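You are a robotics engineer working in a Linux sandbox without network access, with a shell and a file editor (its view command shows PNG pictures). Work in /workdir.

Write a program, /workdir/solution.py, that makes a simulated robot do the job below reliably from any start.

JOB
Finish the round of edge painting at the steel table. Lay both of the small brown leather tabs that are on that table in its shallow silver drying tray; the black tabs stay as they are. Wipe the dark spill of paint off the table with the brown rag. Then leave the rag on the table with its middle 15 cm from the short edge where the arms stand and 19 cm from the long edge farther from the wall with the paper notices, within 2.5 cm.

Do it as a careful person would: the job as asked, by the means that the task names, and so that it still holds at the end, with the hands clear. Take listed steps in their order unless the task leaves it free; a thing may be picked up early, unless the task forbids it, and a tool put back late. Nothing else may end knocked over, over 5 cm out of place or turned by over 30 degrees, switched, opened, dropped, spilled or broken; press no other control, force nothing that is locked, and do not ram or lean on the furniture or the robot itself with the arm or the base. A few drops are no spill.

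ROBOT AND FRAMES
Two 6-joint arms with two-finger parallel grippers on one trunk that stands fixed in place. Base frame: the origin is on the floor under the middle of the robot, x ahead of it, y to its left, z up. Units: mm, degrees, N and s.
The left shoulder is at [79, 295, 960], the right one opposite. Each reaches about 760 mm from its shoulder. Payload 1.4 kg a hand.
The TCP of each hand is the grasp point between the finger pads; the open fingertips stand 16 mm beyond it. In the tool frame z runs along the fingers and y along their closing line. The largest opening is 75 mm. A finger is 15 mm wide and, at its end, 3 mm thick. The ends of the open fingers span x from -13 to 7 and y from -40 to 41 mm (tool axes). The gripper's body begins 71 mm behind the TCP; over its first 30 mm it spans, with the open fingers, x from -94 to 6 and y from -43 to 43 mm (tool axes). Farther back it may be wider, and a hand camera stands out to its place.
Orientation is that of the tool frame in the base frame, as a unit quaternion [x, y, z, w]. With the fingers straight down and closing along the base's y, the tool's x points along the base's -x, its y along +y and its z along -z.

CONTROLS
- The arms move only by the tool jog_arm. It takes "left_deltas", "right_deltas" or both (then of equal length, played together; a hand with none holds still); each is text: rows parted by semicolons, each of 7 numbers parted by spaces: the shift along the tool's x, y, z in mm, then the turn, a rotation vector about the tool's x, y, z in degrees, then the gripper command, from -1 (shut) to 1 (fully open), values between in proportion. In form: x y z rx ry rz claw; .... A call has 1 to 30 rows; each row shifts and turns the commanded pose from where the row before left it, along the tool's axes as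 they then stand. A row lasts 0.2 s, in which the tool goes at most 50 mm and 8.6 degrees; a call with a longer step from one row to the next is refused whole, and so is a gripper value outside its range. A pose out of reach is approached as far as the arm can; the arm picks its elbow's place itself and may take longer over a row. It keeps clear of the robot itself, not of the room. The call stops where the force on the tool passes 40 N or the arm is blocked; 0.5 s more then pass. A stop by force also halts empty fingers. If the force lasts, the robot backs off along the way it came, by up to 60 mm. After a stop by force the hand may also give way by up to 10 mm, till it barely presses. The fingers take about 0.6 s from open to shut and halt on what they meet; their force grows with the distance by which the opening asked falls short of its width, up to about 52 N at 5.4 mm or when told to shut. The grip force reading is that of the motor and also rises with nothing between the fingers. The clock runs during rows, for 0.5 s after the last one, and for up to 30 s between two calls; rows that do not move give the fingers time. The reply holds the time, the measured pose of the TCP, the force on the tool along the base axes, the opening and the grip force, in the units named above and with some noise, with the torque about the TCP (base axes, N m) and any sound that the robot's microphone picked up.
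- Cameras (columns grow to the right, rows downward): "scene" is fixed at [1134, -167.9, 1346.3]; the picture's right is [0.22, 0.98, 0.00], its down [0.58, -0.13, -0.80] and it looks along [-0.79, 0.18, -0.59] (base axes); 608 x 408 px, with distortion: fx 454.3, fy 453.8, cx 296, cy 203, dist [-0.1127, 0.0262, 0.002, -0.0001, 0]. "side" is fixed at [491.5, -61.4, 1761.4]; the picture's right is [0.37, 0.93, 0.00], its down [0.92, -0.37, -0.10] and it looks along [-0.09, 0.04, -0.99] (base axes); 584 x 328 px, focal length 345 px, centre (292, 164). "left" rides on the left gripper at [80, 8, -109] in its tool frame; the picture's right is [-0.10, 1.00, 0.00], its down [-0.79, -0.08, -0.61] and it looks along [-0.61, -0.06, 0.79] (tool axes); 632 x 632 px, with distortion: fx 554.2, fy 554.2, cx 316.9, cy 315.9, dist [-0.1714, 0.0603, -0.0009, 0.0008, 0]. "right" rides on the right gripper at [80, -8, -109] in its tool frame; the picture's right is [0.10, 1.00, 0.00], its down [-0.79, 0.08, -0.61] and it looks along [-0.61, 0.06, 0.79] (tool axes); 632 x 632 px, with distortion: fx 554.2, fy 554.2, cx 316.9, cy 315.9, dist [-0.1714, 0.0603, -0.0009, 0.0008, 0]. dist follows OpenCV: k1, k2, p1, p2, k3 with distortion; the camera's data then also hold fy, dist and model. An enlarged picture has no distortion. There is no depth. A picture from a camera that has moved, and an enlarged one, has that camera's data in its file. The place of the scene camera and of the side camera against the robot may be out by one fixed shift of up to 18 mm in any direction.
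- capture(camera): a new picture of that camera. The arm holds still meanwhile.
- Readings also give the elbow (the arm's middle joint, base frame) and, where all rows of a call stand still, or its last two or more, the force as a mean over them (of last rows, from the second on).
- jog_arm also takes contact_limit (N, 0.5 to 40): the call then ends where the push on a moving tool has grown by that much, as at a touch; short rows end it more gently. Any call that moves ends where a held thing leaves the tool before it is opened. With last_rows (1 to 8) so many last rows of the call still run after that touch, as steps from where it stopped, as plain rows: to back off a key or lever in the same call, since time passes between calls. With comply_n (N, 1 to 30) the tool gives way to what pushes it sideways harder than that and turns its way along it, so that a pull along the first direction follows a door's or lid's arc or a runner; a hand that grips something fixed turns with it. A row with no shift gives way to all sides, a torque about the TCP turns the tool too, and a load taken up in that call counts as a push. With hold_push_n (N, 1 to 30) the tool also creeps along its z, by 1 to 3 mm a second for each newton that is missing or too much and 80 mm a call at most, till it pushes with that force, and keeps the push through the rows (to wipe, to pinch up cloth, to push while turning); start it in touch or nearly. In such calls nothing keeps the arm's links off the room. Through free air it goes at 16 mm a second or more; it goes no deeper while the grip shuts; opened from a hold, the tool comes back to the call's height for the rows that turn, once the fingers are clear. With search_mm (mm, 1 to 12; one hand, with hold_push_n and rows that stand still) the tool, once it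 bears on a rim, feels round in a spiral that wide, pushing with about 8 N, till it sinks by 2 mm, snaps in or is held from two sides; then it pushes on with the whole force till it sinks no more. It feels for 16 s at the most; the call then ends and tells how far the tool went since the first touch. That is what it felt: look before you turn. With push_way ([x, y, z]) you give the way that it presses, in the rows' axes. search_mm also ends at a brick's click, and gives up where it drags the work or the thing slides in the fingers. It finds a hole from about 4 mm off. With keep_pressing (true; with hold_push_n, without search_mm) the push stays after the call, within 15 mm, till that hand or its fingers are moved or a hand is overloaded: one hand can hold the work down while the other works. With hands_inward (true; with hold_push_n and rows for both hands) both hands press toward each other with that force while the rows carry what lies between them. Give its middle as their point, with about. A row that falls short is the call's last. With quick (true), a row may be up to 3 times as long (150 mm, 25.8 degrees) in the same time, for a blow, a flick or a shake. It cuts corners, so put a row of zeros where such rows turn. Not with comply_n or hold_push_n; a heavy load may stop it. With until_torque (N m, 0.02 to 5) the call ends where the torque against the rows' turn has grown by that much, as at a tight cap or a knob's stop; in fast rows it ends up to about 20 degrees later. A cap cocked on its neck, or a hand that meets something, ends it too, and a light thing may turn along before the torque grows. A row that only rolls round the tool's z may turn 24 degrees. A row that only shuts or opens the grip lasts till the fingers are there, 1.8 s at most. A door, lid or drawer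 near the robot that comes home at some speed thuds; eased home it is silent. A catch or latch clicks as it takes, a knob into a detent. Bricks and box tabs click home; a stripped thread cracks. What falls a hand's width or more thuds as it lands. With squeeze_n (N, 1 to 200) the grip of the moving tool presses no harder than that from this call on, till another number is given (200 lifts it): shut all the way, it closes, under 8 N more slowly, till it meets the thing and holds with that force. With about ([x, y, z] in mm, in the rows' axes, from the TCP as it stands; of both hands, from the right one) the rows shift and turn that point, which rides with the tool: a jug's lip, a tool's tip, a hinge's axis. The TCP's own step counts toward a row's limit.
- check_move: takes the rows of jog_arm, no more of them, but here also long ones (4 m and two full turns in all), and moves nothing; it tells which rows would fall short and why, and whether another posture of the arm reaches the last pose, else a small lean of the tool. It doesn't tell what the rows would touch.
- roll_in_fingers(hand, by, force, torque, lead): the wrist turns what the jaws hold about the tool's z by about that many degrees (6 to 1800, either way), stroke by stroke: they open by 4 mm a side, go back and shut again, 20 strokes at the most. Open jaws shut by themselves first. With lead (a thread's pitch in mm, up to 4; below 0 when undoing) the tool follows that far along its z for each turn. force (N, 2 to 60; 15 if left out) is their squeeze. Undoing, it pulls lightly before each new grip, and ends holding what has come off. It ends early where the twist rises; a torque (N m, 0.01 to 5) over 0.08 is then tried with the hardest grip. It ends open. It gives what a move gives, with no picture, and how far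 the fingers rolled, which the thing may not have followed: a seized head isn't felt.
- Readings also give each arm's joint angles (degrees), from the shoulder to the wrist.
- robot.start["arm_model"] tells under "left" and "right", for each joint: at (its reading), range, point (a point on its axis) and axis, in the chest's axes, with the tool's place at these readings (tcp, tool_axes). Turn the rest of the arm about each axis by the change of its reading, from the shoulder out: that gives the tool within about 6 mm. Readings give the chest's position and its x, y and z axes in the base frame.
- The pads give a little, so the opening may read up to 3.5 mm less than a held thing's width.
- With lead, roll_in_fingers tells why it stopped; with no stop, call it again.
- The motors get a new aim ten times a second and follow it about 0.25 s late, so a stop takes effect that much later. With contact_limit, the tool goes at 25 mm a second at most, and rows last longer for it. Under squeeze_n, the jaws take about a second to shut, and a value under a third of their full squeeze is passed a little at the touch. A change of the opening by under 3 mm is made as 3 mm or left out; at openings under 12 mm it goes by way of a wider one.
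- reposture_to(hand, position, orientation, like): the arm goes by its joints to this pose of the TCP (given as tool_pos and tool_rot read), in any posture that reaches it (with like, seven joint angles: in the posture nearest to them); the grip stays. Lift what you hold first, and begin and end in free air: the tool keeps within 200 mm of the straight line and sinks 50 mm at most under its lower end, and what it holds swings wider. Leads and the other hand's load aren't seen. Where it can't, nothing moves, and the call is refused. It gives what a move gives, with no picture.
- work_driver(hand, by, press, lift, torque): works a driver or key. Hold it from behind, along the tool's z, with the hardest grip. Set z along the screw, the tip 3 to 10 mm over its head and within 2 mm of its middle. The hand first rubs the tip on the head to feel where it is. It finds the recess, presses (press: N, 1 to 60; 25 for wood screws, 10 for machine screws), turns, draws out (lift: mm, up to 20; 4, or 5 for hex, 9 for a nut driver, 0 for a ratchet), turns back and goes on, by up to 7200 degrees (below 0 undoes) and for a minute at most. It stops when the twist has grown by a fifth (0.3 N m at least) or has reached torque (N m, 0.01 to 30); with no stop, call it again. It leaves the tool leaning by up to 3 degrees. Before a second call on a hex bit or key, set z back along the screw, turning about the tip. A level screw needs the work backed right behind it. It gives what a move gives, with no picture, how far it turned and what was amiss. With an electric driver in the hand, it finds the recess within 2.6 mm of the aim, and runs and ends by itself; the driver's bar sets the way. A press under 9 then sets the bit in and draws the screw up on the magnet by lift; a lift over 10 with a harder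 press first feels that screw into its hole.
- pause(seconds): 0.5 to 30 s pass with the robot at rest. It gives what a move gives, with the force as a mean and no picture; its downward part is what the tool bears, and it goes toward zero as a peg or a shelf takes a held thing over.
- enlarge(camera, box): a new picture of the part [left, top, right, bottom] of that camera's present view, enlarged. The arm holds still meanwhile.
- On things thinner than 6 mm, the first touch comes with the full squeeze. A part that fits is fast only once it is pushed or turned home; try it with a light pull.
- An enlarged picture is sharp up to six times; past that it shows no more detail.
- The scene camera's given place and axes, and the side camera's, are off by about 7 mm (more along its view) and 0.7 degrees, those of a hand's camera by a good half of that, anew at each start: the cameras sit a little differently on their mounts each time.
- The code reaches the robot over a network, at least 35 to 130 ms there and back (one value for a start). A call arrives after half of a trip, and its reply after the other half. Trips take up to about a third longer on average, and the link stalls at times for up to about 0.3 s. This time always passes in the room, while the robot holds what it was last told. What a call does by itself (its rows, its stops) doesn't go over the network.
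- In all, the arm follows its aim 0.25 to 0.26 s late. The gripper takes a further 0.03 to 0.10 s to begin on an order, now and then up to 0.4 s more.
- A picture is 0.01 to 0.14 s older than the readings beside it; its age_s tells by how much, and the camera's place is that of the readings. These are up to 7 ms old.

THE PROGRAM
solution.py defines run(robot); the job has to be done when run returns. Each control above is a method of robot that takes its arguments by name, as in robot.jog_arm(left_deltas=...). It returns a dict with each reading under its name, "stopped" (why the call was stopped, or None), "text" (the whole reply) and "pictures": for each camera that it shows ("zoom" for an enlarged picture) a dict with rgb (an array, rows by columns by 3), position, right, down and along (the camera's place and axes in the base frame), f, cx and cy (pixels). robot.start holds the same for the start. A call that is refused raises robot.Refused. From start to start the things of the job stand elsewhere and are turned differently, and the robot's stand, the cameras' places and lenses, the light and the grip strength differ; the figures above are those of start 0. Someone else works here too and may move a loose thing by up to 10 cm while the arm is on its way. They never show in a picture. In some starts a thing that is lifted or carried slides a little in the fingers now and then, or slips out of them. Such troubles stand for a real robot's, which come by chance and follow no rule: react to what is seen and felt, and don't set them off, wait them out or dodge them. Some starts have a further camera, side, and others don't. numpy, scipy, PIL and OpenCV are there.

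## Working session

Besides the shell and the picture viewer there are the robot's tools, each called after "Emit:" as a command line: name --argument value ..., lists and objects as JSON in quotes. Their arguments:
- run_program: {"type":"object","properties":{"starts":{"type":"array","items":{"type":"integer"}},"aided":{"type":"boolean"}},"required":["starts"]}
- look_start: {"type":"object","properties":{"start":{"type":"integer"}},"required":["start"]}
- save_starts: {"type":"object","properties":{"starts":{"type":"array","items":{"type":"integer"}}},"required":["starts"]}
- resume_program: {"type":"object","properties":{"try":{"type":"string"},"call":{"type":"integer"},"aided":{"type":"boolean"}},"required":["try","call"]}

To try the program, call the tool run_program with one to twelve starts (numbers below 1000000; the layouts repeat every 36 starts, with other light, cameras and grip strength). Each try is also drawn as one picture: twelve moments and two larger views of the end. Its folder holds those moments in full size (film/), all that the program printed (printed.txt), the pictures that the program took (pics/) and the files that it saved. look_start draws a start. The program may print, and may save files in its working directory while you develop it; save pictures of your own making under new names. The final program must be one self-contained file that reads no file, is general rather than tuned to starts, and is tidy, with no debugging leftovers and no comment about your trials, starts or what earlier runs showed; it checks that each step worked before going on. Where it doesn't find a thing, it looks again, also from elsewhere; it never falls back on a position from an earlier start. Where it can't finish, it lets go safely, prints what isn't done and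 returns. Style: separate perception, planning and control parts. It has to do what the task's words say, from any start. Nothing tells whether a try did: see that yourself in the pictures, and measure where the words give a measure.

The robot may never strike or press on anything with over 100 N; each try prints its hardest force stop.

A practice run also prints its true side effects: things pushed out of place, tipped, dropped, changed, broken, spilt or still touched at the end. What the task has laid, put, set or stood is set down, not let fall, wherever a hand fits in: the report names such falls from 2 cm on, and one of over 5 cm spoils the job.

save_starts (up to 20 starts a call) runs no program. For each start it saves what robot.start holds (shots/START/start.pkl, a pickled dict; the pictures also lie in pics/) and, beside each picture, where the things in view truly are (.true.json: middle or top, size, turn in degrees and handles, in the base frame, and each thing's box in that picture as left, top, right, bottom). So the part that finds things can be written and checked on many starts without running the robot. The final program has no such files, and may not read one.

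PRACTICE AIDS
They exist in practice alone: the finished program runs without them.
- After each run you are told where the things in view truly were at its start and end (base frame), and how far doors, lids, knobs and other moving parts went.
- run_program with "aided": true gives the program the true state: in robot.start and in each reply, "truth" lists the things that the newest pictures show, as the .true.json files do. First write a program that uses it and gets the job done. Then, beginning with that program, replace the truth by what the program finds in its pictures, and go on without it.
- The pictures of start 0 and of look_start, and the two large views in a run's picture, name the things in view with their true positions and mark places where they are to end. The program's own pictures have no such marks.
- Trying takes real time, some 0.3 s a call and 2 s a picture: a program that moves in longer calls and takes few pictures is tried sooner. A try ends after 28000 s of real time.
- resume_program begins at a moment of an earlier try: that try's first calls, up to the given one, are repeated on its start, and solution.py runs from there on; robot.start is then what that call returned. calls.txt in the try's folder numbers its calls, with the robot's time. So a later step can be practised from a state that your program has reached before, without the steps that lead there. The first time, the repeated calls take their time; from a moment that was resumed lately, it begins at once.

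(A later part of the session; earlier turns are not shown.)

Emit:
run_program --starts '[1,2,7,10,12,18]'

```text
start 1: the program ran to its end; ended at 295 s after 259 calls; force stops 0; side effects: none; picture: runs/017_start1/film.png
truly, at the start (base frame, mm): leather tab middle [373.0, -80.0, 751.0], turned -57.0 degrees; drying tray middle [600.0, -245.0, 758.0], turned 0.0 degrees; leather tab middle [422.0, -15.0, 751.0], turned -90.0 degrees; wiping rag middle [436.0, 143.0, 760.0], its own corners [[357.0, 187.0, 759.0], [362.0, 91.0, 762.0], [510.0, 70.0, 757.0], [502.0, 163.0, 760.0]], 39% lying open; steel table top [930.0, 80.0, 750.0], turned -90.0 degrees; pink paint box flap middle [364.0, -152.0, 807.0], turned to -0.0 degrees (shut 0.0, open 115.0); edge paint box middle [360.0, -194.0, 788.0], turned -95.0 degrees; leather tab middle [340.0, -68.0, 751.0], turned -58.0 degrees; pink box roller middle [358.0, -224.0, 794.0], turned to 0.0 degrees (shut 0.0, open 360.0); leather tab middle [324.0, 7.0, 751.0], turned -88.0 degrees; leather tab middle [347.0, 14.0, 751.0], turned -66.0 degrees; leather tab middle [370.0, 3.0, 751.0], turned -68.0 degrees; round bamboo stand middle [374.0, -199.0, 759.0], turned -90.0 degrees; leather tab middle [419.0, -96.0, 754.0], turned -45.0 degrees; leather tab middle [423.0, -82.0, 753.0], turned -13.0 degrees; leather tab middle [432.0, -76.0, 759.0], turned 2.0 degrees
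truly, at the end (base frame, mm): leather tab middle [614.0, -243.0, 753.0], turned -172.0 degrees; drying tray middle [600.0, -245.0, 758.0], turned 0.0 degrees; leather tab middle [564.0, -243.0, 753.0], turned -172.0 degrees; wiping rag middle [445.0, 270.0, 763.0], its own corners [[367.0, 310.0, 759.0], [377.0, 213.0, 754.0], [527.0, 213.0, 755.0], [508.0, 292.0, 759.0]], 38% lying open; steel table top [930.0, 80.0, 750.0], turned -90.0 degrees; pink box roller middle [358.0, -224.0, 794.0], turned to 0.0 degrees (shut 0.0, open 360.0); edge paint box middle [360.0, -194.0, 788.0], turned -95.0 degrees; round bamboo stand middle [374.0, -199.0, 759.0], turned -90.0 degrees; pink paint box flap middle [364.0, -152.0, 807.0], turned to -0.0 degrees (shut 0.0, open 115.0); leather tab middle [444.0, -136.0, 755.0], turned -35.0 degrees; leather tab middle [460.0, -144.0, 761.0], turned 11.0 degrees; leather tab middle [470.0, -153.0, 753.0], turned 18.0 degrees; leather tab middle [484.0, -164.0, 753.0], turned -30.0 degrees; leather tab middle [425.0, -118.0, 755.0], turned -63.0 degrees; leather tab middle [473.0, -146.0, 759.0], turned -12.0 degrees; leather tab middle [439.0, -123.0, 752.0], turned 10.0 degrees
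truly, parts that move: pink paint box flap turns from 0 (shut) to 115 (open) degrees: -0 at the start, -0 to -0 on the way, -0 at the end; pink box roller turns from 0 (shut) to 360 (open) degrees: 0 at the start, 0 to 0 on the way, 0 at the end
Done.
t 294.9 calls 259

start 2: the program ran to its end; ended at 253 s after 230 calls; force stops 0; side effects: none; picture: runs/017_start2/film.png
truly, at the start (base frame, mm): leather tab middle [392.0, -35.0, 751.0], turned -90.0 degrees; drying tray middle [600.0, -195.0, 758.0], turned 0.0 degrees; leather tab middle [416.0, 43.0, 751.0], turned -160.0 degrees; wiping rag middle [436.0, 193.0, 760.0], its own corners [[357.0, 237.0, 759.0], [362.0, 141.0, 762.0], [510.0, 120.0, 757.0], [502.0, 213.0, 760.0]], 39% lying open; steel table top [930.0, 130.0, 750.0], turned -90.0 degrees; pink paint box flap middle [364.0, -102.0, 807.0], turned to -0.0 degrees (shut 0.0, open 115.0); edge paint box middle [360.0, -144.0, 788.0], turned -95.0 degrees; pink box roller middle [358.0, -174.0, 794.0], turned to 0.0 degrees (shut 0.0, open 360.0); leather tab middle [340.0, -18.0, 751.0], turned -58.0 degrees; round bamboo stand middle [374.0, -149.0, 759.0], turned -90.0 degrees; leather tab middle [419.0, -46.0, 754.0], turned -45.0 degrees; leather tab middle [425.0, -68.0, 755.0], turned -63.0 degrees; leather tab middle [423.0, -32.0, 753.0], turned -13.0 degrees; leather tab middle [432.0, -26.0, 759.0], turned 2.0 degrees; leather tab middle [429.0, -28.0, 755.0], turned -7.0 degrees; leather tab middle [443.0, -49.0, 759.0], turned -43.0 degrees
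truly, at the end (base frame, mm): leather tab middle [568.0, -186.0, 753.0], turned -78.0 degrees; drying tray middle [602.0, -196.0, 758.0], turned 0.0 degrees; leather tab middle [608.0, -189.0, 753.0], turned -169.0 degrees; wiping rag middle [440.0, 328.0, 760.0], its own corners [[365.0, 375.0, 759.0], [369.0, 273.0, 759.0], [515.0, 259.0, 766.0], [506.0, 348.0, 759.0]], 40% lying open; steel table top [930.0, 130.0, 750.0], turned -90.0 degrees; pink box roller middle [358.0, -174.0, 794.0], turned to 0.0 degrees (shut 0.0, open 360.0); edge paint box middle [360.0, -144.0, 788.0], turned -95.0 degrees; round bamboo stand middle [374.0, -149.0, 759.0], turned -90.0 degrees; pink paint box flap middle [364.0, -102.0, 807.0], turned to -0.0 degrees (shut 0.0, open 115.0); leather tab middle [347.0, 64.0, 751.0], turned -66.0 degrees; leather tab middle [324.0, 57.0, 751.0], turned -88.0 degrees; leather tab middle [460.0, -94.0, 761.0], turned 11.0 degrees; leather tab middle [444.0, -87.0, 755.0], turned -35.0 degrees; leather tab middle [484.0, -114.0, 753.0], turned -30.0 degrees; leather tab middle [470.0, -103.0, 753.0], turned 18.0 degrees; leather tab middle [370.0, 53.0, 751.0], turned -68.0 degrees
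truly, parts that move: pink paint box flap turns from 0 (shut) to 115 (open) degrees: -0 at the start, -0 to -0 on the way, -0 at the end; pink box roller turns from 0 (shut) to 360 (open) degrees: 0 at the start, 0 to 0 on the way, 0 at the end
Done.
t 253.4 calls 230

start 7: the program ran to its end; ended at 640 s after 893 calls; force stops 0; side effects: spilled 18 ml or g; something was spilt; picture: runs/017_start7/film.png
truly, at the start (base frame, mm): leather tab middle [372.0, -35.0, 751.0], turned 171.0 degrees; drying tray middle [600.0, -195.0, 758.0], turned 0.0 degrees; leather tab middle [422.0, 35.0, 751.0], turned -90.0 degrees; wiping rag middle [436.0, 193.0, 760.0], its own corners [[357.0, 237.0, 759.0], [362.0, 141.0, 762.0], [510.0, 120.0, 757.0], [502.0, 213.0, 760.0]], 39% lying open; steel table top [930.0, 130.0, 750.0], turned -90.0 degrees; pink box roller middle [358.0, -174.0, 794.0], turned to 0.0 degrees (shut 0.0, open 360.0); leather tab middle [347.0, 64.0, 751.0], turned -66.0 degrees; leather tab middle [499.0, 126.0, 751.0], turned -45.0 degrees; leather tab middle [324.0, 57.0, 751.0], turned -88.0 degrees; leather tab middle [439.0, 77.0, 751.0], turned -40.0 degrees; leather tab middle [370.0, 53.0, 751.0], turned -68.0 degrees; edge paint box middle [360.0, -144.0, 788.0], turned -95.0 degrees; leather tab middle [447.0, 64.0, 753.0], turned -79.0 degrees; leather tab middle [470.0, 75.0, 752.0], turned 75.0 degrees; leather tab middle [482.0, 80.0, 754.0], turned 33.0 degrees; leather tab middle [519.0, 92.0, 758.0], turned 1.0 degrees
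truly, at the end (base frame, mm): drying tray middle [604.0, -198.0, 758.0], turned 0.0 degrees; leather tab middle [564.0, -191.0, 753.0], turned -168.0 degrees; wiping rag middle [442.0, 330.0, 760.0], its own corners [[369.0, 384.0, 759.0], [367.0, 281.0, 758.0], [514.0, 255.0, 760.0], [510.0, 345.0, 758.0]], 40% lying open; steel table top [930.0, 130.0, 750.0], turned -90.0 degrees; pink box roller middle [341.0, -161.0, 794.0], turned to 0.4 degrees (shut 0.0, open 360.0); edge paint box middle [346.0, -132.0, 788.0], turned -101.0 degrees; round bamboo stand middle [385.0, -161.0, 759.0], turned -90.0 degrees; pink paint box flap middle [354.0, -91.0, 807.0], turned to -0.0 degrees (shut 0.0, open 115.0); leather tab middle [347.0, 64.0, 751.0], turned -66.0 degrees; leather tab middle [324.0, 57.0, 751.0], turned -88.0 degrees; leather tab middle [370.0, 53.0, 751.0], turned -68.0 degrees; leather tab middle [499.0, 124.0, 751.0], turned -44.0 degrees; leather tab middle [460.0, -94.0, 761.0], turned 11.0 degrees; leather tab middle [444.0, -87.0, 755.0], turned -35.0 degrees; leather tab middle [484.0, -114.0, 753.0], turned -30.0 degrees; leather tab middle [470.0, -103.0, 753.0], turned 18.0 degrees
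truly, parts that move: pink box roller turns from 0 (shut) to 360 (open) degrees: 0 at the start, -1.7 to 0.4 on the way, 0.4 at the end; pink paint box flap turns from 0 (shut) to 115 (open) degrees: -0 at the start, -0 to -0 on the way, -0 at the end
Tabs: the fingers missed the tab.
Tabs: something is in the way over the tab.
Tabs: something is in the way over the tab.
Tabs: the right arm was stopped in row 8 (right hand): the held thing left the tool; the commanded pose is now the measured one.
Tabs: no further brown tab was found.
Tabs: no further brown tab was found.
Tabs: no further brown tab was found.
Tabs: no further brown tab was found.
Tabs: no further brown tab was found.
Tabs: no further brown tab was found.
Tabs: no further brown tab was found.
Not done: not both brown tabs are in the tray.
t 639.5 calls 893

start 10: the program ran to its end; ended at 720 s after 1019 calls; force stops 0; side effects: brown tab was dropped, not set down; leather tab was let fall 6 cm into its place; picture: runs/017_start10/film.png
truly, at the start (base frame, mm): leather tab middle [424.0, -24.0, 751.0], turned 59.0 degrees; drying tray middle [650.0, -195.0, 758.0], turned 0.0 degrees; leather tab middle [457.0, 43.0, 751.0], turned 166.0 degrees; wiping rag middle [486.0, 193.0, 760.0], its own corners [[407.0, 237.0, 759.0], [412.0, 141.0, 762.0], [560.0, 120.0, 757.0], [552.0, 213.0, 760.0]], 39% lying open; steel table top [980.0, 130.0, 750.0], turned -90.0 degrees; pink box roller middle [408.0, -174.0, 794.0], turned to 0.0 degrees (shut 0.0, open 360.0); leather tab middle [374.0, 57.0, 751.0], turned -88.0 degrees; leather tab middle [397.0, 64.0, 751.0], turned -66.0 degrees; leather tab middle [420.0, 53.0, 751.0], turned -68.0 degrees; edge paint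 box middle [410.0, -144.0, 788.0], turned -95.0 degrees; leather tab middle [489.0, 77.0, 751.0], turned -40.0 degrees; round bamboo stand middle [424.0, -149.0, 759.0], turned -90.0 degrees; leather tab middle [497.0, 64.0, 753.0], turned -79.0 degrees; pink paint box flap middle [414.0, -102.0, 807.0], turned to -0.0 degrees (shut 0.0, open 115.0); leather tab middle [549.0, 126.0, 751.0], turned -45.0 degrees; leather tab middle [520.0, 75.0, 752.0], turned 75.0 degrees
truly, at the end (base frame, mm): leather tab middle [399.0, -45.0, 758.0], turned 60.0 degrees; drying tray middle [647.0, -194.0, 758.0], turned 0.0 degrees; leather tab middle [613.0, -190.0, 753.0], turned -167.0 degrees; wiping rag middle [496.0, 330.0, 760.0], its own corners [[423.0, 381.0, 759.0], [421.0, 280.0, 760.0], [567.0, 256.0, 764.0], [563.0, 347.0, 759.0]], 40% lying open; steel table top [980.0, 130.0, 750.0], turned -90.0 degrees; pink box roller middle [408.0, -174.0, 794.0], turned to 0.0 degrees (shut 0.0, open 360.0); edge paint box middle [410.0, -144.0, 788.0], turned -95.0 degrees; round bamboo stand middle [424.0, -149.0, 759.0], turned -90.0 degrees; pink paint box flap middle [414.0, -102.0, 807.0], turned to -0.0 degrees (shut 0.0, open 115.0); leather tab middle [374.0, 57.0, 751.0], turned -88.0 degrees; leather tab middle [397.0, 64.0, 751.0], turned -66.0 degrees
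truly, parts that move: pink box roller turns from 0 (shut) to 360 (open) degrees: 0 at the start, 0 to 0 on the way, 0 at the end; pink paint box flap turns from 0 (shut) to 115 (open) degrees: -0 at the start, -0 to -0 on the way, -0 at the end
Tabs: the tray is out of reach.
Tabs: the tray is out of reach.
Tabs: the tray is out of reach.
Tabs: the right arm was stopped in row 5 (right hand): the held thing left the tool; the commanded pose is now the measured one.
Tabs: no further brown tab was found.
Tabs: no further brown tab was found.
Tabs: no further brown tab was found.
Tabs: no further brown tab was found.
Tabs: no further brown tab was found.
Tabs: no further brown tab was found.
Tabs: no further brown tab was found.
Not done: not both brown tabs are in the tray.
t 719.9 calls 1019

start 12: the program ran to its end; ended at 328 s after 357 calls; force stops 0; side effects: brown tab was dropped, not set down; leather tab was let fall 7 cm into its place; picture: runs/017_start12/film.png
truly, at the start (base frame, mm): leather tab middle [442.0, -135.0, 751.0], turned -90.0 degrees; drying tray middle [650.0, -295.0, 758.0], turned 0.0 degrees; leather tab middle [466.0, -58.0, 751.0], turned 145.0 degrees; wiping rag middle [486.0, 93.0, 760.0], its own corners [[407.0, 137.0, 759.0], [412.0, 41.0, 762.0], [560.0, 20.0, 757.0], [552.0, 113.0, 760.0]], 39% lying open; steel table top [980.0, 30.0, 750.0], turned -90.0 degrees; pink paint box flap middle [414.0, -202.0, 807.0], turned to -0.0 degrees (shut 0.0, open 115.0); leather tab middle [390.0, -118.0, 751.0], turned -58.0 degrees; leather tab middle [374.0, -43.0, 751.0], turned -88.0 degrees; edge paint box middle [410.0, -244.0, 788.0], turned -95.0 degrees; leather tab middle [396.0, -36.0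, 751.0], turned -66.0 degrees; pink box roller middle [408.0, -274.0, 794.0], turned to 0.0 degrees (shut 0.0, open 360.0); leather tab middle [420.0, -47.0, 751.0], turned -68.0 degrees; leather tab middle [469.0, -146.0, 754.0], turned -45.0 degrees; leather tab middle [482.0, -126.0, 759.0], turned 2.0 degrees; leather tab middle [473.0, -132.0, 753.0], turned -13.0 degrees; leather tab middle [476.0, -102.0, 754.0], turned 37.0 degrees
truly, at the end (base frame, mm): leather tab middle [447.0, -158.0, 751.0], turned -35.0 degrees; drying tray middle [650.0, -295.0, 758.0], turned 0.0 degrees; leather tab middle [586.0, -281.0, 760.0], turned -179.0 degrees; wiping rag middle [496.0, 226.0, 760.0], its own corners [[423.0, 273.0, 759.0], [423.0, 171.0, 756.0], [569.0, 156.0, 763.0], [564.0, 248.0, 759.0]], 40% lying open; steel table top [980.0, 30.0, 750.0], turned -90.0 degrees; pink box roller middle [406.0, -276.0, 794.0], turned to 0.1 degrees (shut 0.0, open 360.0); edge paint box middle [409.0, -246.0, 788.0], turned -95.0 degrees; pink paint box flap middle [412.0, -204.0, 807.0], turned to 0.7 degrees (shut 0.0, open 115.0); round bamboo stand middle [424.0, -249.0, 759.0], turned -90.0 degrees; leather tab middle [390.0, -118.0, 751.0], turned -58.0 degrees; leather tab middle [494.0, -187.0, 755.0], turned -35.0 degrees; leather tab middle [475.0, -168.0, 755.0], turned -63.0 degrees; leather tab middle [510.0, -194.0, 761.0], turned 11.0 degrees; leather tab middle [489.0, -173.0, 752.0], turned 10.0 degrees; leather tab middle [520.0, -203.0, 753.0], turned 18.0 degrees; leather tab middle [523.0, -196.0, 759.0], turned -12.0 degrees
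truly, parts that move: pink paint box flap turns from 0 (shut) to 115 (open) degrees: -0 at the start, -0 to 0.7 on the way, 0.7 at the end; pink box roller turns from 0 (shut) to 360 (open) degrees: 0 at the start, 0 to 0.1 on the way, 0.1 at the end
Tabs: the right arm was stopped in row 3 (right hand): the held thing left the tool; the commanded pose is now the measured one.
Tabs: the fingers missed the tab.
Tabs: the tab is not to be seen where it was.
Tabs: the tab is not to be seen where it was.
Tabs: the tab is not to be seen where it was.
Tabs: the tab is not to be seen where it was.
Tabs: the tab is not to be seen where it was.
Tabs: the tab is not to be seen where it was.
Tabs: the tab is not to be seen where it was.
Tabs: the tab is not to be seen where it was.
Tabs: the tab is not to be seen where it was.
Tabs: the tab is not to be seen where it was.
Not done: not both brown tabs are in the tray.
t 328.4 calls 357

start 18: the program ran to its end; ended at 250 s after 228 calls; force stops 0; side effects: none; picture: runs/017_start18/film.png
truly, at the start (base frame, mm): leather tab middle [323.0, -75.0, 751.0], turned -168.0 degrees; drying tray middle [550.0, -245.0, 758.0], turned 0.0 degrees; leather tab middle [372.0, -15.0, 751.0], turned -90.0 degrees; wiping rag middle [386.0, 143.0, 760.0], its own corners [[307.0, 187.0, 759.0], [312.0, 91.0, 762.0], [460.0, 70.0, 757.0], [452.0, 163.0, 760.0]], 39% lying open; steel table top [880.0, 80.0, 750.0], turned -90.0 degrees; pink paint box flap middle [314.0, -152.0, 807.0], turned to -0.0 degrees (shut 0.0, open 115.0); edge paint box middle [310.0, -194.0, 788.0], turned -95.0 degrees; pink box roller middle [308.0, -224.0, 794.0], turned to 0.0 degrees (shut 0.0, open 360.0); leather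 tab middle [410.0, -144.0, 761.0], turned 11.0 degrees; leather tab middle [375.0, -118.0, 755.0], turned -63.0 degrees; leather tab middle [393.0, -99.0, 759.0], turned -43.0 degrees; leather tab middle [394.0, -136.0, 755.0], turned -35.0 degrees; leather tab middle [416.0, -123.0, 759.0], turned -11.0 degrees; leather tab middle [389.0, -123.0, 752.0], turned 10.0 degrees; leather tab middle [423.0, -146.0, 759.0], turned -12.0 degrees; leather tab middle [418.0, -135.0, 757.0], turned -88.0 degrees
truly, at the end (base frame, mm): leather tab middle [547.0, -243.0, 753.0], turned -176.0 degrees; drying tray middle [549.0, -243.0, 758.0], turned 0.0 degrees; leather tab middle [504.0, -243.0, 753.0], turned -175.0 degrees; wiping rag middle [399.0, 272.0, 760.0], its own corners [[324.0, 319.0, 759.0], [325.0, 220.0, 763.0], [471.0, 200.0, 762.0], [464.0, 293.0, 759.0]], 40% lying open; steel table top [880.0, 80.0, 750.0], turned -90.0 degrees; pink box roller middle [308.0, -224.0, 794.0], turned to 0.0 degrees (shut 0.0, open 360.0); edge paint box middle [310.0, -194.0, 788.0], turned -95.0 degrees; round bamboo stand middle [324.0, -199.0, 759.0], turned -90.0 degrees; pink paint box flap middle [314.0, -152.0, 807.0], turned to -0.0 degrees (shut 0.0, open 115.0); leather tab middle [410.0, -144.0, 761.0], turned 11.0 degrees; leather tab middle [434.0, -164.0, 753.0], turned -30.0 degrees; leather tab middle [420.0, -153.0, 753.0], turned 18.0 degrees; leather tab middle [394.0, -136.0, 755.0], turned -35.0 degrees; leather tab middle [423.0, -146.0, 759.0], turned -12.0 degrees; leather tab middle [405.0, -137.0, 751.0], turned -1.0 degrees; leather tab middle [375.0, -118.0, 755.0], turned -63.0 degrees
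truly, parts that move: pink paint box flap turns from 0 (shut) to 115 (open) degrees: -0 at the start, -0 to -0 on the way, -0 at the end; pink box roller turns from 0 (shut) to 360 (open) degrees: 0 at the start, 0 to 0 on the way, 0 at the end
Done.
t 250.2 calls 228
```

```bash
cd /workdir && ls && wc -l src/*.py exp/dev.py && cat src/a_head.py src/b_see.py
```

```text
__pycache__
build.sh
exp
pics
runs
shots
solution.py
src
start0
tools
view
   52 src/a_head.py
  421 src/b_see.py
  149 src/c_plan.py
  191 src/d_arm.py
  291 src/e_job.py
   53 exp/dev.py
 1157 total
"""Edge-painting round: brown tabs into the tray, spill wiped up, rag left at its place.

Lengths are in mm, angles in degrees, places in the robot's base frame.
"""
from dataclasses import dataclass, replace

import cv2
import numpy as np
from scipy.ndimage import map_coordinates
from scipy.optimize import least_squares
from scipy.spatial.transform import Rotation

UP = np.array([0.0, 0.0, 1.0])
TABLE_Z = 750.0
TAB_SIZE = np.array([31.0, 16.0, 2.0])
TAB_FACE = (31.1, 14.98, 6.7)           # length, width and corner radius inside the bevel
TRAY_SIZE = np.array([180.0, 130.0, 16.0])
BOX_HEIGHT = 58.0
RAG_HEIGHT = 12.0
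RAG_PLACE = {180: 150.0, 90: 190.0}     # bearing of a table edge (the arms', the one away from the wall): distance
WORK_AREA = np.array([520.0, 0.0, TABLE_Z])
WORK_RADIUS = 420.0
CLEAR_Z = TABLE_Z + 100.0               # from here up, a hand passes over all that is on the table

FINGERTIP = np.array([0.0, 0.0, 16.0])  # between the fingertips, in the tool frame
FINGER_OUTLINE = np.array([             # of one fingertip as its hand's camera sees it, from the pad out
    [-12.1, 0, 8.7], [-6.1, 0, 15.4], [4.9, 0, 14.8], [4.9, 1, 15.0],
    [4.9, 2, 15.8], [4.9, 3.1, 14.7], [4.9, 7.5, -10.3]])
FULL_GAP = 75.0


class Trouble(Exception):
    """A step did not work out."""


def turn(axis, degrees):
    return Rotation.from_rotvec(np.radians(degrees) * np.asarray(axis, float))


def heading(degrees):
    return np.array([np.cos(np.radians(degrees)), np.sin(np.radians(degrees)), 0.0])


def bearing(vector):
    return np.degrees(np.arctan2(vector[1], vector[0]))


def apart(a, b):
    """Distance between two places, seen from above."""
    return np.hypot(a[0] - b[0], a[1] - b[1])


# ---------------------------------------------------------------- perception

@dataclass
class Flat:
    """A flat thing: the middle of its top, and its axes (x lengthwise, z out of the top)."""
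    middle: np.ndarray
    axes: Rotation

    @property
    def normal(self):
        return self.axes.apply(UP)

    def to_base(self, points):
        points = np.asarray(points, float)
        return self.middle + points @ self.axes.as_matrix().T[:points.shape[-1]]

    def to_own(self, points):
        return (np.asarray(points, float) - self.middle) @ self.axes.as_matrix()


def level_at(middle, yaw=0.0):
    return Flat(np.asarray(middle, float), turn(UP, yaw))


class View:
    """A picture with the camera that took it."""

    def __init__(self, picture, offset=0.0, cast=None, hidden=()):
        self.rgb = picture["rgb"].astype(np.float32)
        self.origin = np.asarray(picture["position"], float) + offset
        self.axes = np.array([picture["right"], picture["down"], picture["along"]], float)
        self.focal = np.array([picture["f"], picture.get("fy", picture["f"])], float)
        self.centre = np.array([picture["cx"], picture["cy"]], float)
        self.dist = np.asarray(picture.get("dist", np.zeros(5)), float)
        self.size = np.array(self.rgb.shape[1::-1])
        logs = np.log(cv2.GaussianBlur(self.rgb, (0, 0), 1.0) + 4)
        tint = logs[..., :2] - logs[..., 1:]
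        self.grey = self.rgb.mean(axis=2)
        if cast is None:
            neutral = (self.grey > 40) & (self.grey < 230) & (np.abs(tint).max(axis=2) < 0.15)
            cast = np.median(tint[neutral], axis=0) if neutral.any() else np.zeros(2)
        self.cast = cast
        self.red, self.yellow = np.float32(np.moveaxis(tint - cast, 2, 0))
        self.free = np.ones(self.grey.shape, np.uint8)
        for body in hidden:
            cv2.fillConvexPoly(self.free, cv2.convexHull(np.int32(self.project(body))), 0)

    def project(self, points):
        seen = (np.asarray(points, float) - self.origin) @ self.axes.T
        depth = np.maximum(seen[..., 2], 1e-3)
        x, y = seen[..., 0] / depth, seen[..., 1] / depth
        k1, k2, p1, p2, k3 = self.dist
        r2 = np.minimum(x * x + y * y, 1.2)
        gain = 1 + r2 * (k1 + r2 * (k2 + r2 * k3))
        bent = np.stack([x * gain + 2 * p1 * x * y + p2 * (r2 + 2 * x * x),
                         y * gain + p1 * (r2 + 2 * y * y) + 2 * p2 * x * y], axis=-1)
        return np.clip(bent * self.focal + self.centre, -5000, 5000)

    def rays(self, pixels):
        bent = (np.asarray(pixels, float).reshape(-1, 1, 2) - self.centre) / self.focal
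        flat = cv2.undistortPoints(bent, np.eye(3), self.dist).reshape(-1, 2)
        return np.c_[flat, np.ones(len(flat))] @ self.axes

    def on_level(self, pixels, z):
        rays = self.rays(pixels)
        return self.origin + rays * (z - self.origin[2]) / np.minimum(rays[:, 2:], -1e-3)

    def from_above(self, plane, half, step, *layers):
        """A square of the plane, rows along its x, columns along its y: what is in sight, then the layers."""
        ticks = np.arange(-half, half + step / 2, step)
        pixels = np.float32(self.project(plane.to_base(np.stack(np.meshgrid(ticks, ticks, indexing="ij"), -1))))
        in_sight = cv2.remap(self.free, pixels, None, cv2.INTER_NEAREST)
        maps = [cv2.remap(layer, pixels, None, cv2.INTER_LINEAR, borderMode=cv2.BORDER_REPLICATE)
                for layer in layers]
        return (cv2.erode(in_sight, np.ones((5, 5), np.uint8)) > 0, *maps)

    def box_round(self, point, radius):
        """The square of the picture that holds a ball round the point."""
        half = np.clip(radius * self.focal[0] / np.linalg.norm(point - self.origin),
                       self.size[0] / 12, self.size.min() / 2)
        middle = np.clip(self.project(point), half, self.size - half)
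        return [int(v) for v in (*(middle - half), *(middle + half))]


def hand_bodies(gap):
    """Corners of the fingers and of the gripper's body, in the tool frame."""
    finger = np.array([[7, -1, 17], [7, 5, 17], [-8, -1, 17], [-14, -1, 8], [7, 10, -10],
                       [0, 30, -55], [0, 30, -75], [-60, -1, -60], [0, -1, -75]]) + [0, gap / 2, 0]
    body = [[x, y, z] for x in (8, -94) for y in (-75, 75) for z in (-62, -90)]
    return [finger, finger * [1, -1, 1], np.array(body)]


def measure_camera_offset(view, pos, rot, gap):
    """How far a hand's camera sits from its given place (tool axes), told by the fingertips; or None."""
    logs = np.log(cv2.GaussianBlur(view.rgb.max(axis=2), (0, 0), 0.8) + 10)
    tips, pixels = [], []
    for side in (-1, 1):
        corners = pos + rot.apply((FINGER_OUTLINE + [0, gap / 2, 0]) * [1, side, 1])
        drawn = view.project(corners)
        run = np.r_[0, np.cumsum(np.linalg.norm(np.diff(drawn, axis=0), axis=1))]
        ticks = np.arange(0, run[-1], 1.5)
        line = np.c_[np.interp(ticks, run, drawn[:, 0]), np.interp(ticks, run, drawn[:, 1])]
        out = side * np.gradient(line, axis=0)[:, ::-1] * [1, -1]
        out *= 1.2 / np.linalg.norm(out, axis=1, keepdims=True)
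        weight = 1.0 + 3.0 * (np.abs(ticks - run[3]) < 7)
        shift = np.zeros(2)
        for span, step in ((40, 1.0), (1, 0.2)):
            shifts = shift + np.stack(np.meshgrid(*[np.arange(-span, span + step / 2, step)] * 2), -1).reshape(-1, 1, 2)
            outer, inner = (cv2.remap(logs, np.float32(line + shifts + way), None, cv2.INTER_LINEAR)
                            for way in (out, -out))
            match = np.tanh((outer - inner) / 0.3) @ weight / weight.sum()
            shift = shifts[np.argmax(match), 0]
        if match.max() < 0.7:
            return None
        tips.append(corners[3])
        pixels.append(drawn[3] + shift)
    fit = least_squares(lambda v: (view.project(np.array(tips) - rot.apply(v)) - pixels).ravel(), np.zeros(3))
    return fit.x if np.abs(fit.fun).max() < 2.0 and np.linalg.norm(fit.x) < 18 else None


def brown_patches(view, z=TABLE_Z + TAB_SIZE[2]):
    """Rough poses of the patches that have the brown tabs' colour and about their size."""
    mask = np.uint8((view.red > 0.22) & (view.yellow > 0.07))
    for outline in cv2.findContours(mask, cv2.RETR_EXTERNAL, cv2.CHAIN_APPROX_NONE)[0]:
        if len(outline) < 10:
            continue
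        moments = cv2.moments(np.float32(view.on_level(outline, z)[:, :2]))
        if not 60 < moments["m00"] < 1200:
            continue
        inside = cv2.drawContours(np.zeros_like(mask), [outline], 0, 1, -1) > 0
        red, yellow = np.median(view.red[inside]), np.median(view.yellow[inside])
        if red > 0.28 and 0.35 * red < yellow < 1.05 * red:
            yaw = np.degrees(np.arctan2(2 * moments["mu11"], moments["mu20"] - moments["mu02"])) / 2
            middle = [moments["m10"] / moments["m00"], moments["m01"] / moments["m00"], z]
            yield level_at(middle, yaw)


def off_outline(points, length, width, radius):
    """Signed distance from a rounded rectangle."""
    over = np.abs(points) - [length / 2 - radius, width / 2 - radius]
    return np.linalg.norm(np.maximum(over, 0), axis=-1) + np.minimum(over.max(axis=-1), 0) - radius


def outline_points(length, width, radius, count):
    """Points along a rounded rectangle, with their outward normals."""
    ways = np.array([heading(a)[:2] for a in np.arange(count) * 360 / count]) * [length, width]
    points = ways / 2
    for _ in range(4):
        out = np.sign(points) * np.maximum(np.abs(points) - [length / 2 - radius, width / 2 - radius], 0)
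        out /= np.linalg.norm(out, axis=1, keepdims=True)
        points = points - out * off_outline(points, length, width, radius)[:, None]
    return points, out


def face_border(view, tones, tab, span):
    """Pixels where, going outward near the expected outline, the colour of a tab's top has fallen to half."""
    points, out = outline_points(*TAB_FACE, 120)
    ticks = np.arange(-span - 0.5, span, 0.03)
    probes = view.project(tab.to_base(points[:, None] + ticks[:, None] * out[:, None]))
    across = cv2.remap(tones, np.float32(probes), None, cv2.INTER_LINEAR)
    inside = across[:, :16].mean(axis=1, keepdims=True)
    ended = (across < inside / 2).any(axis=2)
    found = np.flatnonzero(ended.any(axis=1) & (inside[:, 0] > [8, 2]).all(axis=1))
    return probes[found, ended[found].argmax(axis=1)]


def nearest_patch(view, place, reach):
    patches = [patch for patch in brown_patches(view, place[2]) if apart(patch.middle, place) < reach]
    return min(patches, key=lambda patch: apart(patch.middle, place), default=None)


def off_face(tab, view, rays):
    """How far outside the outline of a tab's face the rays meet its plane, as the camera sees it."""
    eye, ways = tab.to_own(view.origin), rays @ tab.axes.as_matrix()
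    points = (eye - ways * eye[2] / np.minimum(ways[:, 2:], -0.05))[:, :2]
    off = off_outline(points, *TAB_FACE)
    out = np.c_[[off_outline(points + way, *TAB_FACE) - off for way in np.eye(2) * 0.01]].T / 0.01
    return off * np.sqrt(np.maximum(1 - (out @ eye[:2] / np.linalg.norm(eye)) ** 2, 0.02))


def adjust_tab(tab, view, pixels, slack, same_slope=False):
    """The pose near the given one whose outline best meets the pixels, and how far each of them is off then."""
    rays = view.rays(pixels)

    def pose(v):
        return Flat(tab.middle + v[:3], tab.axes * turn(UP * v[3] if same_slope else v[3:], 1.0))

    fit = least_squares(lambda v: off_face(pose(v), view, rays), np.zeros(4 if same_slope else 6),
                        loss="cauchy", f_scale=slack, max_nfev=40)
    return pose(fit.x), np.abs(fit.fun)


def fit_tab(view, guess, same_slope):
    """The pose of the brown tab at about the guess, from its known outline in an enlarged picture; or None.

    Where the slope is taken over from the guess, part of the tab may be hidden. Else it may lie at any slope.
    """
    r, g, b = cv2.split(cv2.GaussianBlur(view.rgb, (0, 0), 1.5))
    r, b = r * np.exp(-view.cast[0]), b * np.exp(view.cast[1])
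    tones = np.float32(np.dstack([r - b, (r + b) / 2 - g]))     # the second tells the face from its tan bevel
    brown = (view.red > 0.25) & (view.yellow > 0.07)
    if not brown.any():
        return None
    face = np.uint8(brown & (tones > np.median(tones[brown], axis=0) / 2).all(axis=2))
    contours = cv2.findContours(cv2.morphologyEx(face, cv2.MORPH_OPEN, np.ones((5, 5), np.uint8)),
                                cv2.RETR_EXTERNAL, cv2.CHAIN_APPROX_NONE)[0]
    contours = [contour[:, 0] for contour in contours if len(contour) > 120]
    if not contours:
        return None
    pixels = min(contours, key=lambda contour: np.linalg.norm(contour.mean(axis=0) - view.project(guess.middle)))
    pixels = pixels[::len(pixels) // 60]
    starts = [guess]
    if not same_slope:
        starts += [Flat(guess.middle, guess.axes * turn(heading(way), 45)) for way in range(0, 360, 90)]
    fits = []
    for start in starts:
        tab, _ = adjust_tab(start, view, pixels, 1.0, same_slope)
        for span in (2.5, 1.2, 0.7):
            border = face_border(view, tones, tab, span)
            if len(border) < 50:
                break
            tab, off = adjust_tab(tab, view, border, span / 8, same_slope)
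        else:
            if np.sum(off < 0.2) > (70 if same_slope else 90) and tab.normal[2] > -0.2:
                fits.append((np.minimum(off, 0.2).mean() - 0.002 * len(off) - 0.01 * tab.normal[2], tab))
    if not fits:
        return None
    tab = min(fits, key=lambda fit: fit[0])[1]
    flipped = (guess.axes.inv() * tab.axes).as_matrix()[0, 0] < 0
    return Flat(tab.middle, tab.axes * turn(UP, 180 * flipped))


class Clearance:
    """The distance, round a tab, to the nearest outline of anything else."""
    HALF, STEP = 36.0, 0.25

    def __init__(self, view, tab):
        logs = np.log(cv2.GaussianBlur(view.grey, (0, 0), 1.0) + 10)
        in_sight, logs = view.from_above(tab, self.HALF, self.STEP, logs)
        fine, coarse = (np.hypot(*np.gradient(cv2.GaussianBlur(logs, (0, 0), s / self.STEP), self.STEP))
                        for s in (0.15, 1.0))
        own = off_outline(np.moveaxis(np.indices(logs.shape), 0, 2) * self.STEP - self.HALF, *TAB_FACE) < 2.0
        self.edges = (fine - coarse > 0.08) & in_sight & ~own
        self.distance = cv2.distanceTransform(np.uint8(~self.edges), cv2.DIST_L2, 5) * self.STEP

    def least(self, points):
        return map_coordinates(self.distance, (points.T + self.HALF) / self.STEP, order=1, mode="nearest").min()


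def find_box_top(view):
    """Points on the top of the pink paint box."""
    pink = cv2.erode(np.uint8((view.red > 0.4) & (view.yellow < -0.1)), np.ones((3, 3), np.uint8))
    pixels = np.argwhere(pink[::4, ::4])[:, ::-1] * 4
    return view.on_level(pixels, TABLE_Z + BOX_HEIGHT) if len(pixels) else np.zeros((0, 3))


def find_tray(view, near, reach):
    """The tray's rim within reach of a place: an even field with straight edges on all four sides; or None."""
    step = 2.0
    half = reach + np.linalg.norm(TRAY_SIZE[:2]) / 2
    along, across = np.int32(TRAY_SIZE[:2] / 2 / step - 1)
    logs = np.log(cv2.GaussianBlur(view.grey, (0, 0), 0.8) + 20)
    best, tray = 0.65, None
    for yaw in range(-90, 90, 3):
        plane = level_at([near[0], near[1], TABLE_Z + TRAY_SIZE[2]], yaw)
        in_sight, field = view.from_above(plane, half, step, logs)
        dx, dy = (np.abs(slope) for slope in np.gradient(field))
        seen = np.float32(in_sight)

        def mean(values, size):
            return cv2.blur(np.float32(values) * seen, size) / (cv2.blur(seen, size) + 0.05)

        ends = mean(cv2.dilate(np.uint8(dx > 0.04 + 3 * dy), np.ones((5, 1), np.uint8)), (2 * across - 12, 1))
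        flanks = mean(cv2.dilate(np.uint8(dy > 0.04 + 3 * dx), np.ones((1, 5), np.uint8)), (1, 2 * along - 12))
        sides = np.sort([np.roll(ends, along, 0), np.roll(ends, -along, 0),
                         np.roll(flanks, across, 1), np.roll(flanks, -across, 1)], axis=0)
        clutter = mean(dx + dy > 0.05, (2 * across - 16, 2 * along - 16))
        score = cv2.GaussianBlur(np.float32(sides.mean(axis=0) + sides[0] / 2 - 2 * clutter), (0, 0), 1.0)
        offsets = np.moveaxis(np.indices(score.shape), 0, 2) * step - half
        score[np.linalg.norm(offsets, axis=2) > reach] = 0
        if score.max() > best:
            best, tray = score.max(), Flat(plane.to_base(offsets.reshape(-1, 2)[score.argmax()]), plane.axes)
    return tray


def lies_in(tray, place):
    return np.all(np.abs(tray.to_own(place)[:2]) < TRAY_SIZE[:2] / 2 - 10)


@dataclass
class Rag:
    middle: np.ndarray
    outline: np.ndarray
    area: float
    whole: bool         # nothing of it is hidden or cut off

    def depth_at(self, place):
        """How far a place lies inside the outline."""
        return cv2.pointPolygonTest(np.float32(self.outline[:, :2]), (float(place[0]), float(place[1])), True)


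def find_rag(view, near, reach):
    """The largest dull brown patch of a rag's size within reach of a place; or None."""
    step, half = 2.0, reach + 130.0
    plane = level_at([near[0], near[1], TABLE_Z + RAG_HEIGHT])
    in_sight, red, yellow, grey = view.from_above(plane, half, step, view.red, view.yellow, view.grey)
    disc = cv2.getStructuringElement(cv2.MORPH_ELLIPSE, (13, 13))
    mask = np.uint8(in_sight & (red > 0.075) & (red < 0.4) & (grey < 190))
    mask = cv2.morphologyEx(cv2.morphologyEx(mask, cv2.MORPH_CLOSE, np.ones((3, 3), np.uint8)), cv2.MORPH_OPEN, disc)
    rags = []
    for outline in cv2.findContours(mask, cv2.RETR_EXTERNAL, cv2.CHAIN_APPROX_NONE)[0]:
        inside = cv2.drawContours(np.zeros_like(mask), [outline], 0, 1, -1)
        area = inside.sum() * step ** 2
        middle = plane.to_base(np.argwhere(inside).mean(axis=0) * step - half)
        dull = np.median(yellow[inside > 0]) < 0.6 * np.median(red[inside > 0]) < 0.17
        if dull and 4000 < area < 45000 and apart(middle, near) < reach:
            whole = in_sight[cv2.dilate(inside, np.ones((5, 5), np.uint8)) > 0].all()
            rags.append(Rag(middle, plane.to_base(outline[:, 0, ::-1] * step - half), area, whole))
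    return max(rags, key=lambda rag: rag.area, default=None)


def find_table_edge(view, inside, way):
    """The distance from a place on the table to the first long straight edge at about that bearing; or None."""
    step, half = 1.5, 480.0
    plane = level_at([inside[0], inside[1], TABLE_Z], way)
    in_sight, logs = view.from_above(plane, half, step, np.log(cv2.GaussianBlur(view.grey, (0, 0), 0.8) + 20))
    across, along = (np.abs(slope) for slope in np.gradient(cv2.GaussianBlur(logs, (0, 0), sigmaX=5.0, sigmaY=0.8)))
    crest = (across >= np.roll(across, 1, 0)) & (across > np.roll(across, -1, 0))
    out, side = (np.argwhere(in_sight & crest & (across > 0.012 + 5 * along)) * step - half).T
    ahead = (out > 60) & (np.abs(side) < 260)
    out, side = out[ahead], side[ahead]
    slants = np.radians(np.arange(-7, 7.1, 0.25))
    votes = np.array([np.histogram(out * np.cos(a) + side * np.sin(a), np.arange(0, half, step))[0] for a in slants])
    length = cv2.blur(np.float32(votes), (2, 1)) * 2 * step
    enough = np.flatnonzero(length.max(axis=0) > max(170.0, 0.5 * length.max()))
    if not len(enough):
        return None
    return (enough[0] + length[:, enough[0]:enough[0] + 6].max(axis=0).argmax()) * step


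def rag_to_edges(view, near):
    """The distances from the rag's middle to the table's edges that this picture tells, by the edge's bearing."""
    rag = find_rag(view, near, 180)
    if rag is None or not rag.whole:
        return {}
    distances = {way: find_table_edge(view, rag.middle, way) for way in RAG_PLACE}
    return {way: distance for way, distance in distances.items() if distance is not None}


@dataclass
class Spill:
    middle: np.ndarray
    outline: np.ndarray
    evidence: float


def step_outward(logs, points, ways):
    """The sudden part of the rise in brightness at these points of a map, along these ways."""
    def at(distance):
        return map_coordinates(logs, np.moveaxis(points + distance * ways, -1, 0), order=1, mode="nearest")

    return 1.5 * (at(1.5) - at(-1.5)) - 0.5 * (at(4.5) - at(-4.5))


def trace_rim(logs, centre):
    """The smooth loop round a centre along which it gets sharply brighter outward, and the share of it that does."""
    ways, radii = np.array([heading(a)[:2] for a in range(0, 360, 4)]), np.arange(12.0, 56.0)
    gain = np.tanh(step_outward(logs, centre + radii[:, None, None] * ways, ways).T / 0.05)
    bend = 0.1 * (radii - radii[:, None]) ** 2
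    total, sources = np.zeros(len(radii)), []
    for row in np.tile(gain, (3, 1)):
        sources.append((total - bend).argmax(axis=1))
        total = (total - bend).max(axis=1) + row
    track = [total.argmax()]
    for source in sources[:0:-1]:
        track.append(source[track[-1]])
    track = np.array(track[::-1][len(ways):2 * len(ways)])
    return centre + radii[track, None] * ways, np.mean(gain[np.arange(len(ways)), track] > 0.45)


def find_spill(view, near, reach):
    """A puddle: a dark, sharply rimmed patch on the bare steel, with no hard edges in it or about it; or None."""
    half = reach + 70.0
    plane = level_at([near[0], near[1], TABLE_Z])
    in_sight, logs, red = view.from_above(plane, half, 1.0, np.log(view.grey + 20), view.red)
    fine, coarse = (np.hypot(*np.gradient(cv2.GaussianBlur(logs, (0, 0), s))) for s in (1.0, 3.0))
    foreign = cv2.morphologyEx(np.uint8(~in_sight | (np.abs(red) > 0.08)), cv2.MORPH_OPEN, np.ones((5, 5), np.uint8))
    edges = np.uint8(fine - coarse > 0.008) & (1 - cv2.dilate(foreign, np.ones((13, 13), np.uint8)))
    edges = cv2.morphologyEx(edges, cv2.MORPH_CLOSE, np.ones((5, 5), np.uint8))
    hard = (fine - coarse > 0.05) | (foreign > 0)
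    spills = []
    for contour in cv2.findContours(edges, cv2.RETR_EXTERNAL, cv2.CHAIN_APPROX_NONE)[0]:
        (column, row), sides, _ = cv2.minAreaRect(contour)
        if min(sides) < 22 or max(sides) > 120 or np.hypot(row - half, column - half) > reach:
            continue
        line, rimmed = trace_rim(cv2.GaussianBlur(logs, (0, 0), 0.7), np.array([row, column]))
        inside = cv2.fillPoly(np.zeros_like(edges), [np.int32(line[:, ::-1] + 0.5)], 1)
        from_rim = cv2.distanceTransform(1 - inside, cv2.DIST_L2, 3) + cv2.distanceTransform(inside, cv2.DIST_L2, 3)
        about = (from_rim > 4) & ((inside > 0) | (from_rim < 10))
        if inside.sum() > 900:
            spills.append(Spill(plane.to_base(np.argwhere(inside).mean(axis=0) - half), plane.to_base(line - half),
                                rimmed - 3 * hard[about].mean()))
    return max(spills, key=lambda spill: spill.evidence, default=None)


def stain_left(view, spill):
    """The step in brightness across the spill's former outline, as a share; None where that is out of sight."""
    half = 90.0
    plane = level_at(spill.middle)
    in_sight, logs, red = view.from_above(plane, half, 1.0, np.log(view.grey + 20), view.red)
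    bare = cv2.erode(np.uint8(in_sight & (np.abs(cv2.blur(red, (3, 3))) < 0.08)), np.ones((13, 13), np.uint8))
    line = plane.to_own(spill.outline)[:, :2]
    line = line[map_coordinates(bare, (line + half).T, order=0) > 0]
    if len(line) < 0.7 * len(spill.outline):
        return None
    shifts = np.stack(np.meshgrid(*[np.arange(-8, 9)] * 2), -1).reshape(-1, 1, 2)
    steps = step_outward(cv2.GaussianBlur(logs, (0, 0), 0.7), line + half + shifts,
                         line / np.linalg.norm(line, axis=1, keepdims=True))
    return np.median(steps, axis=1).max()
```

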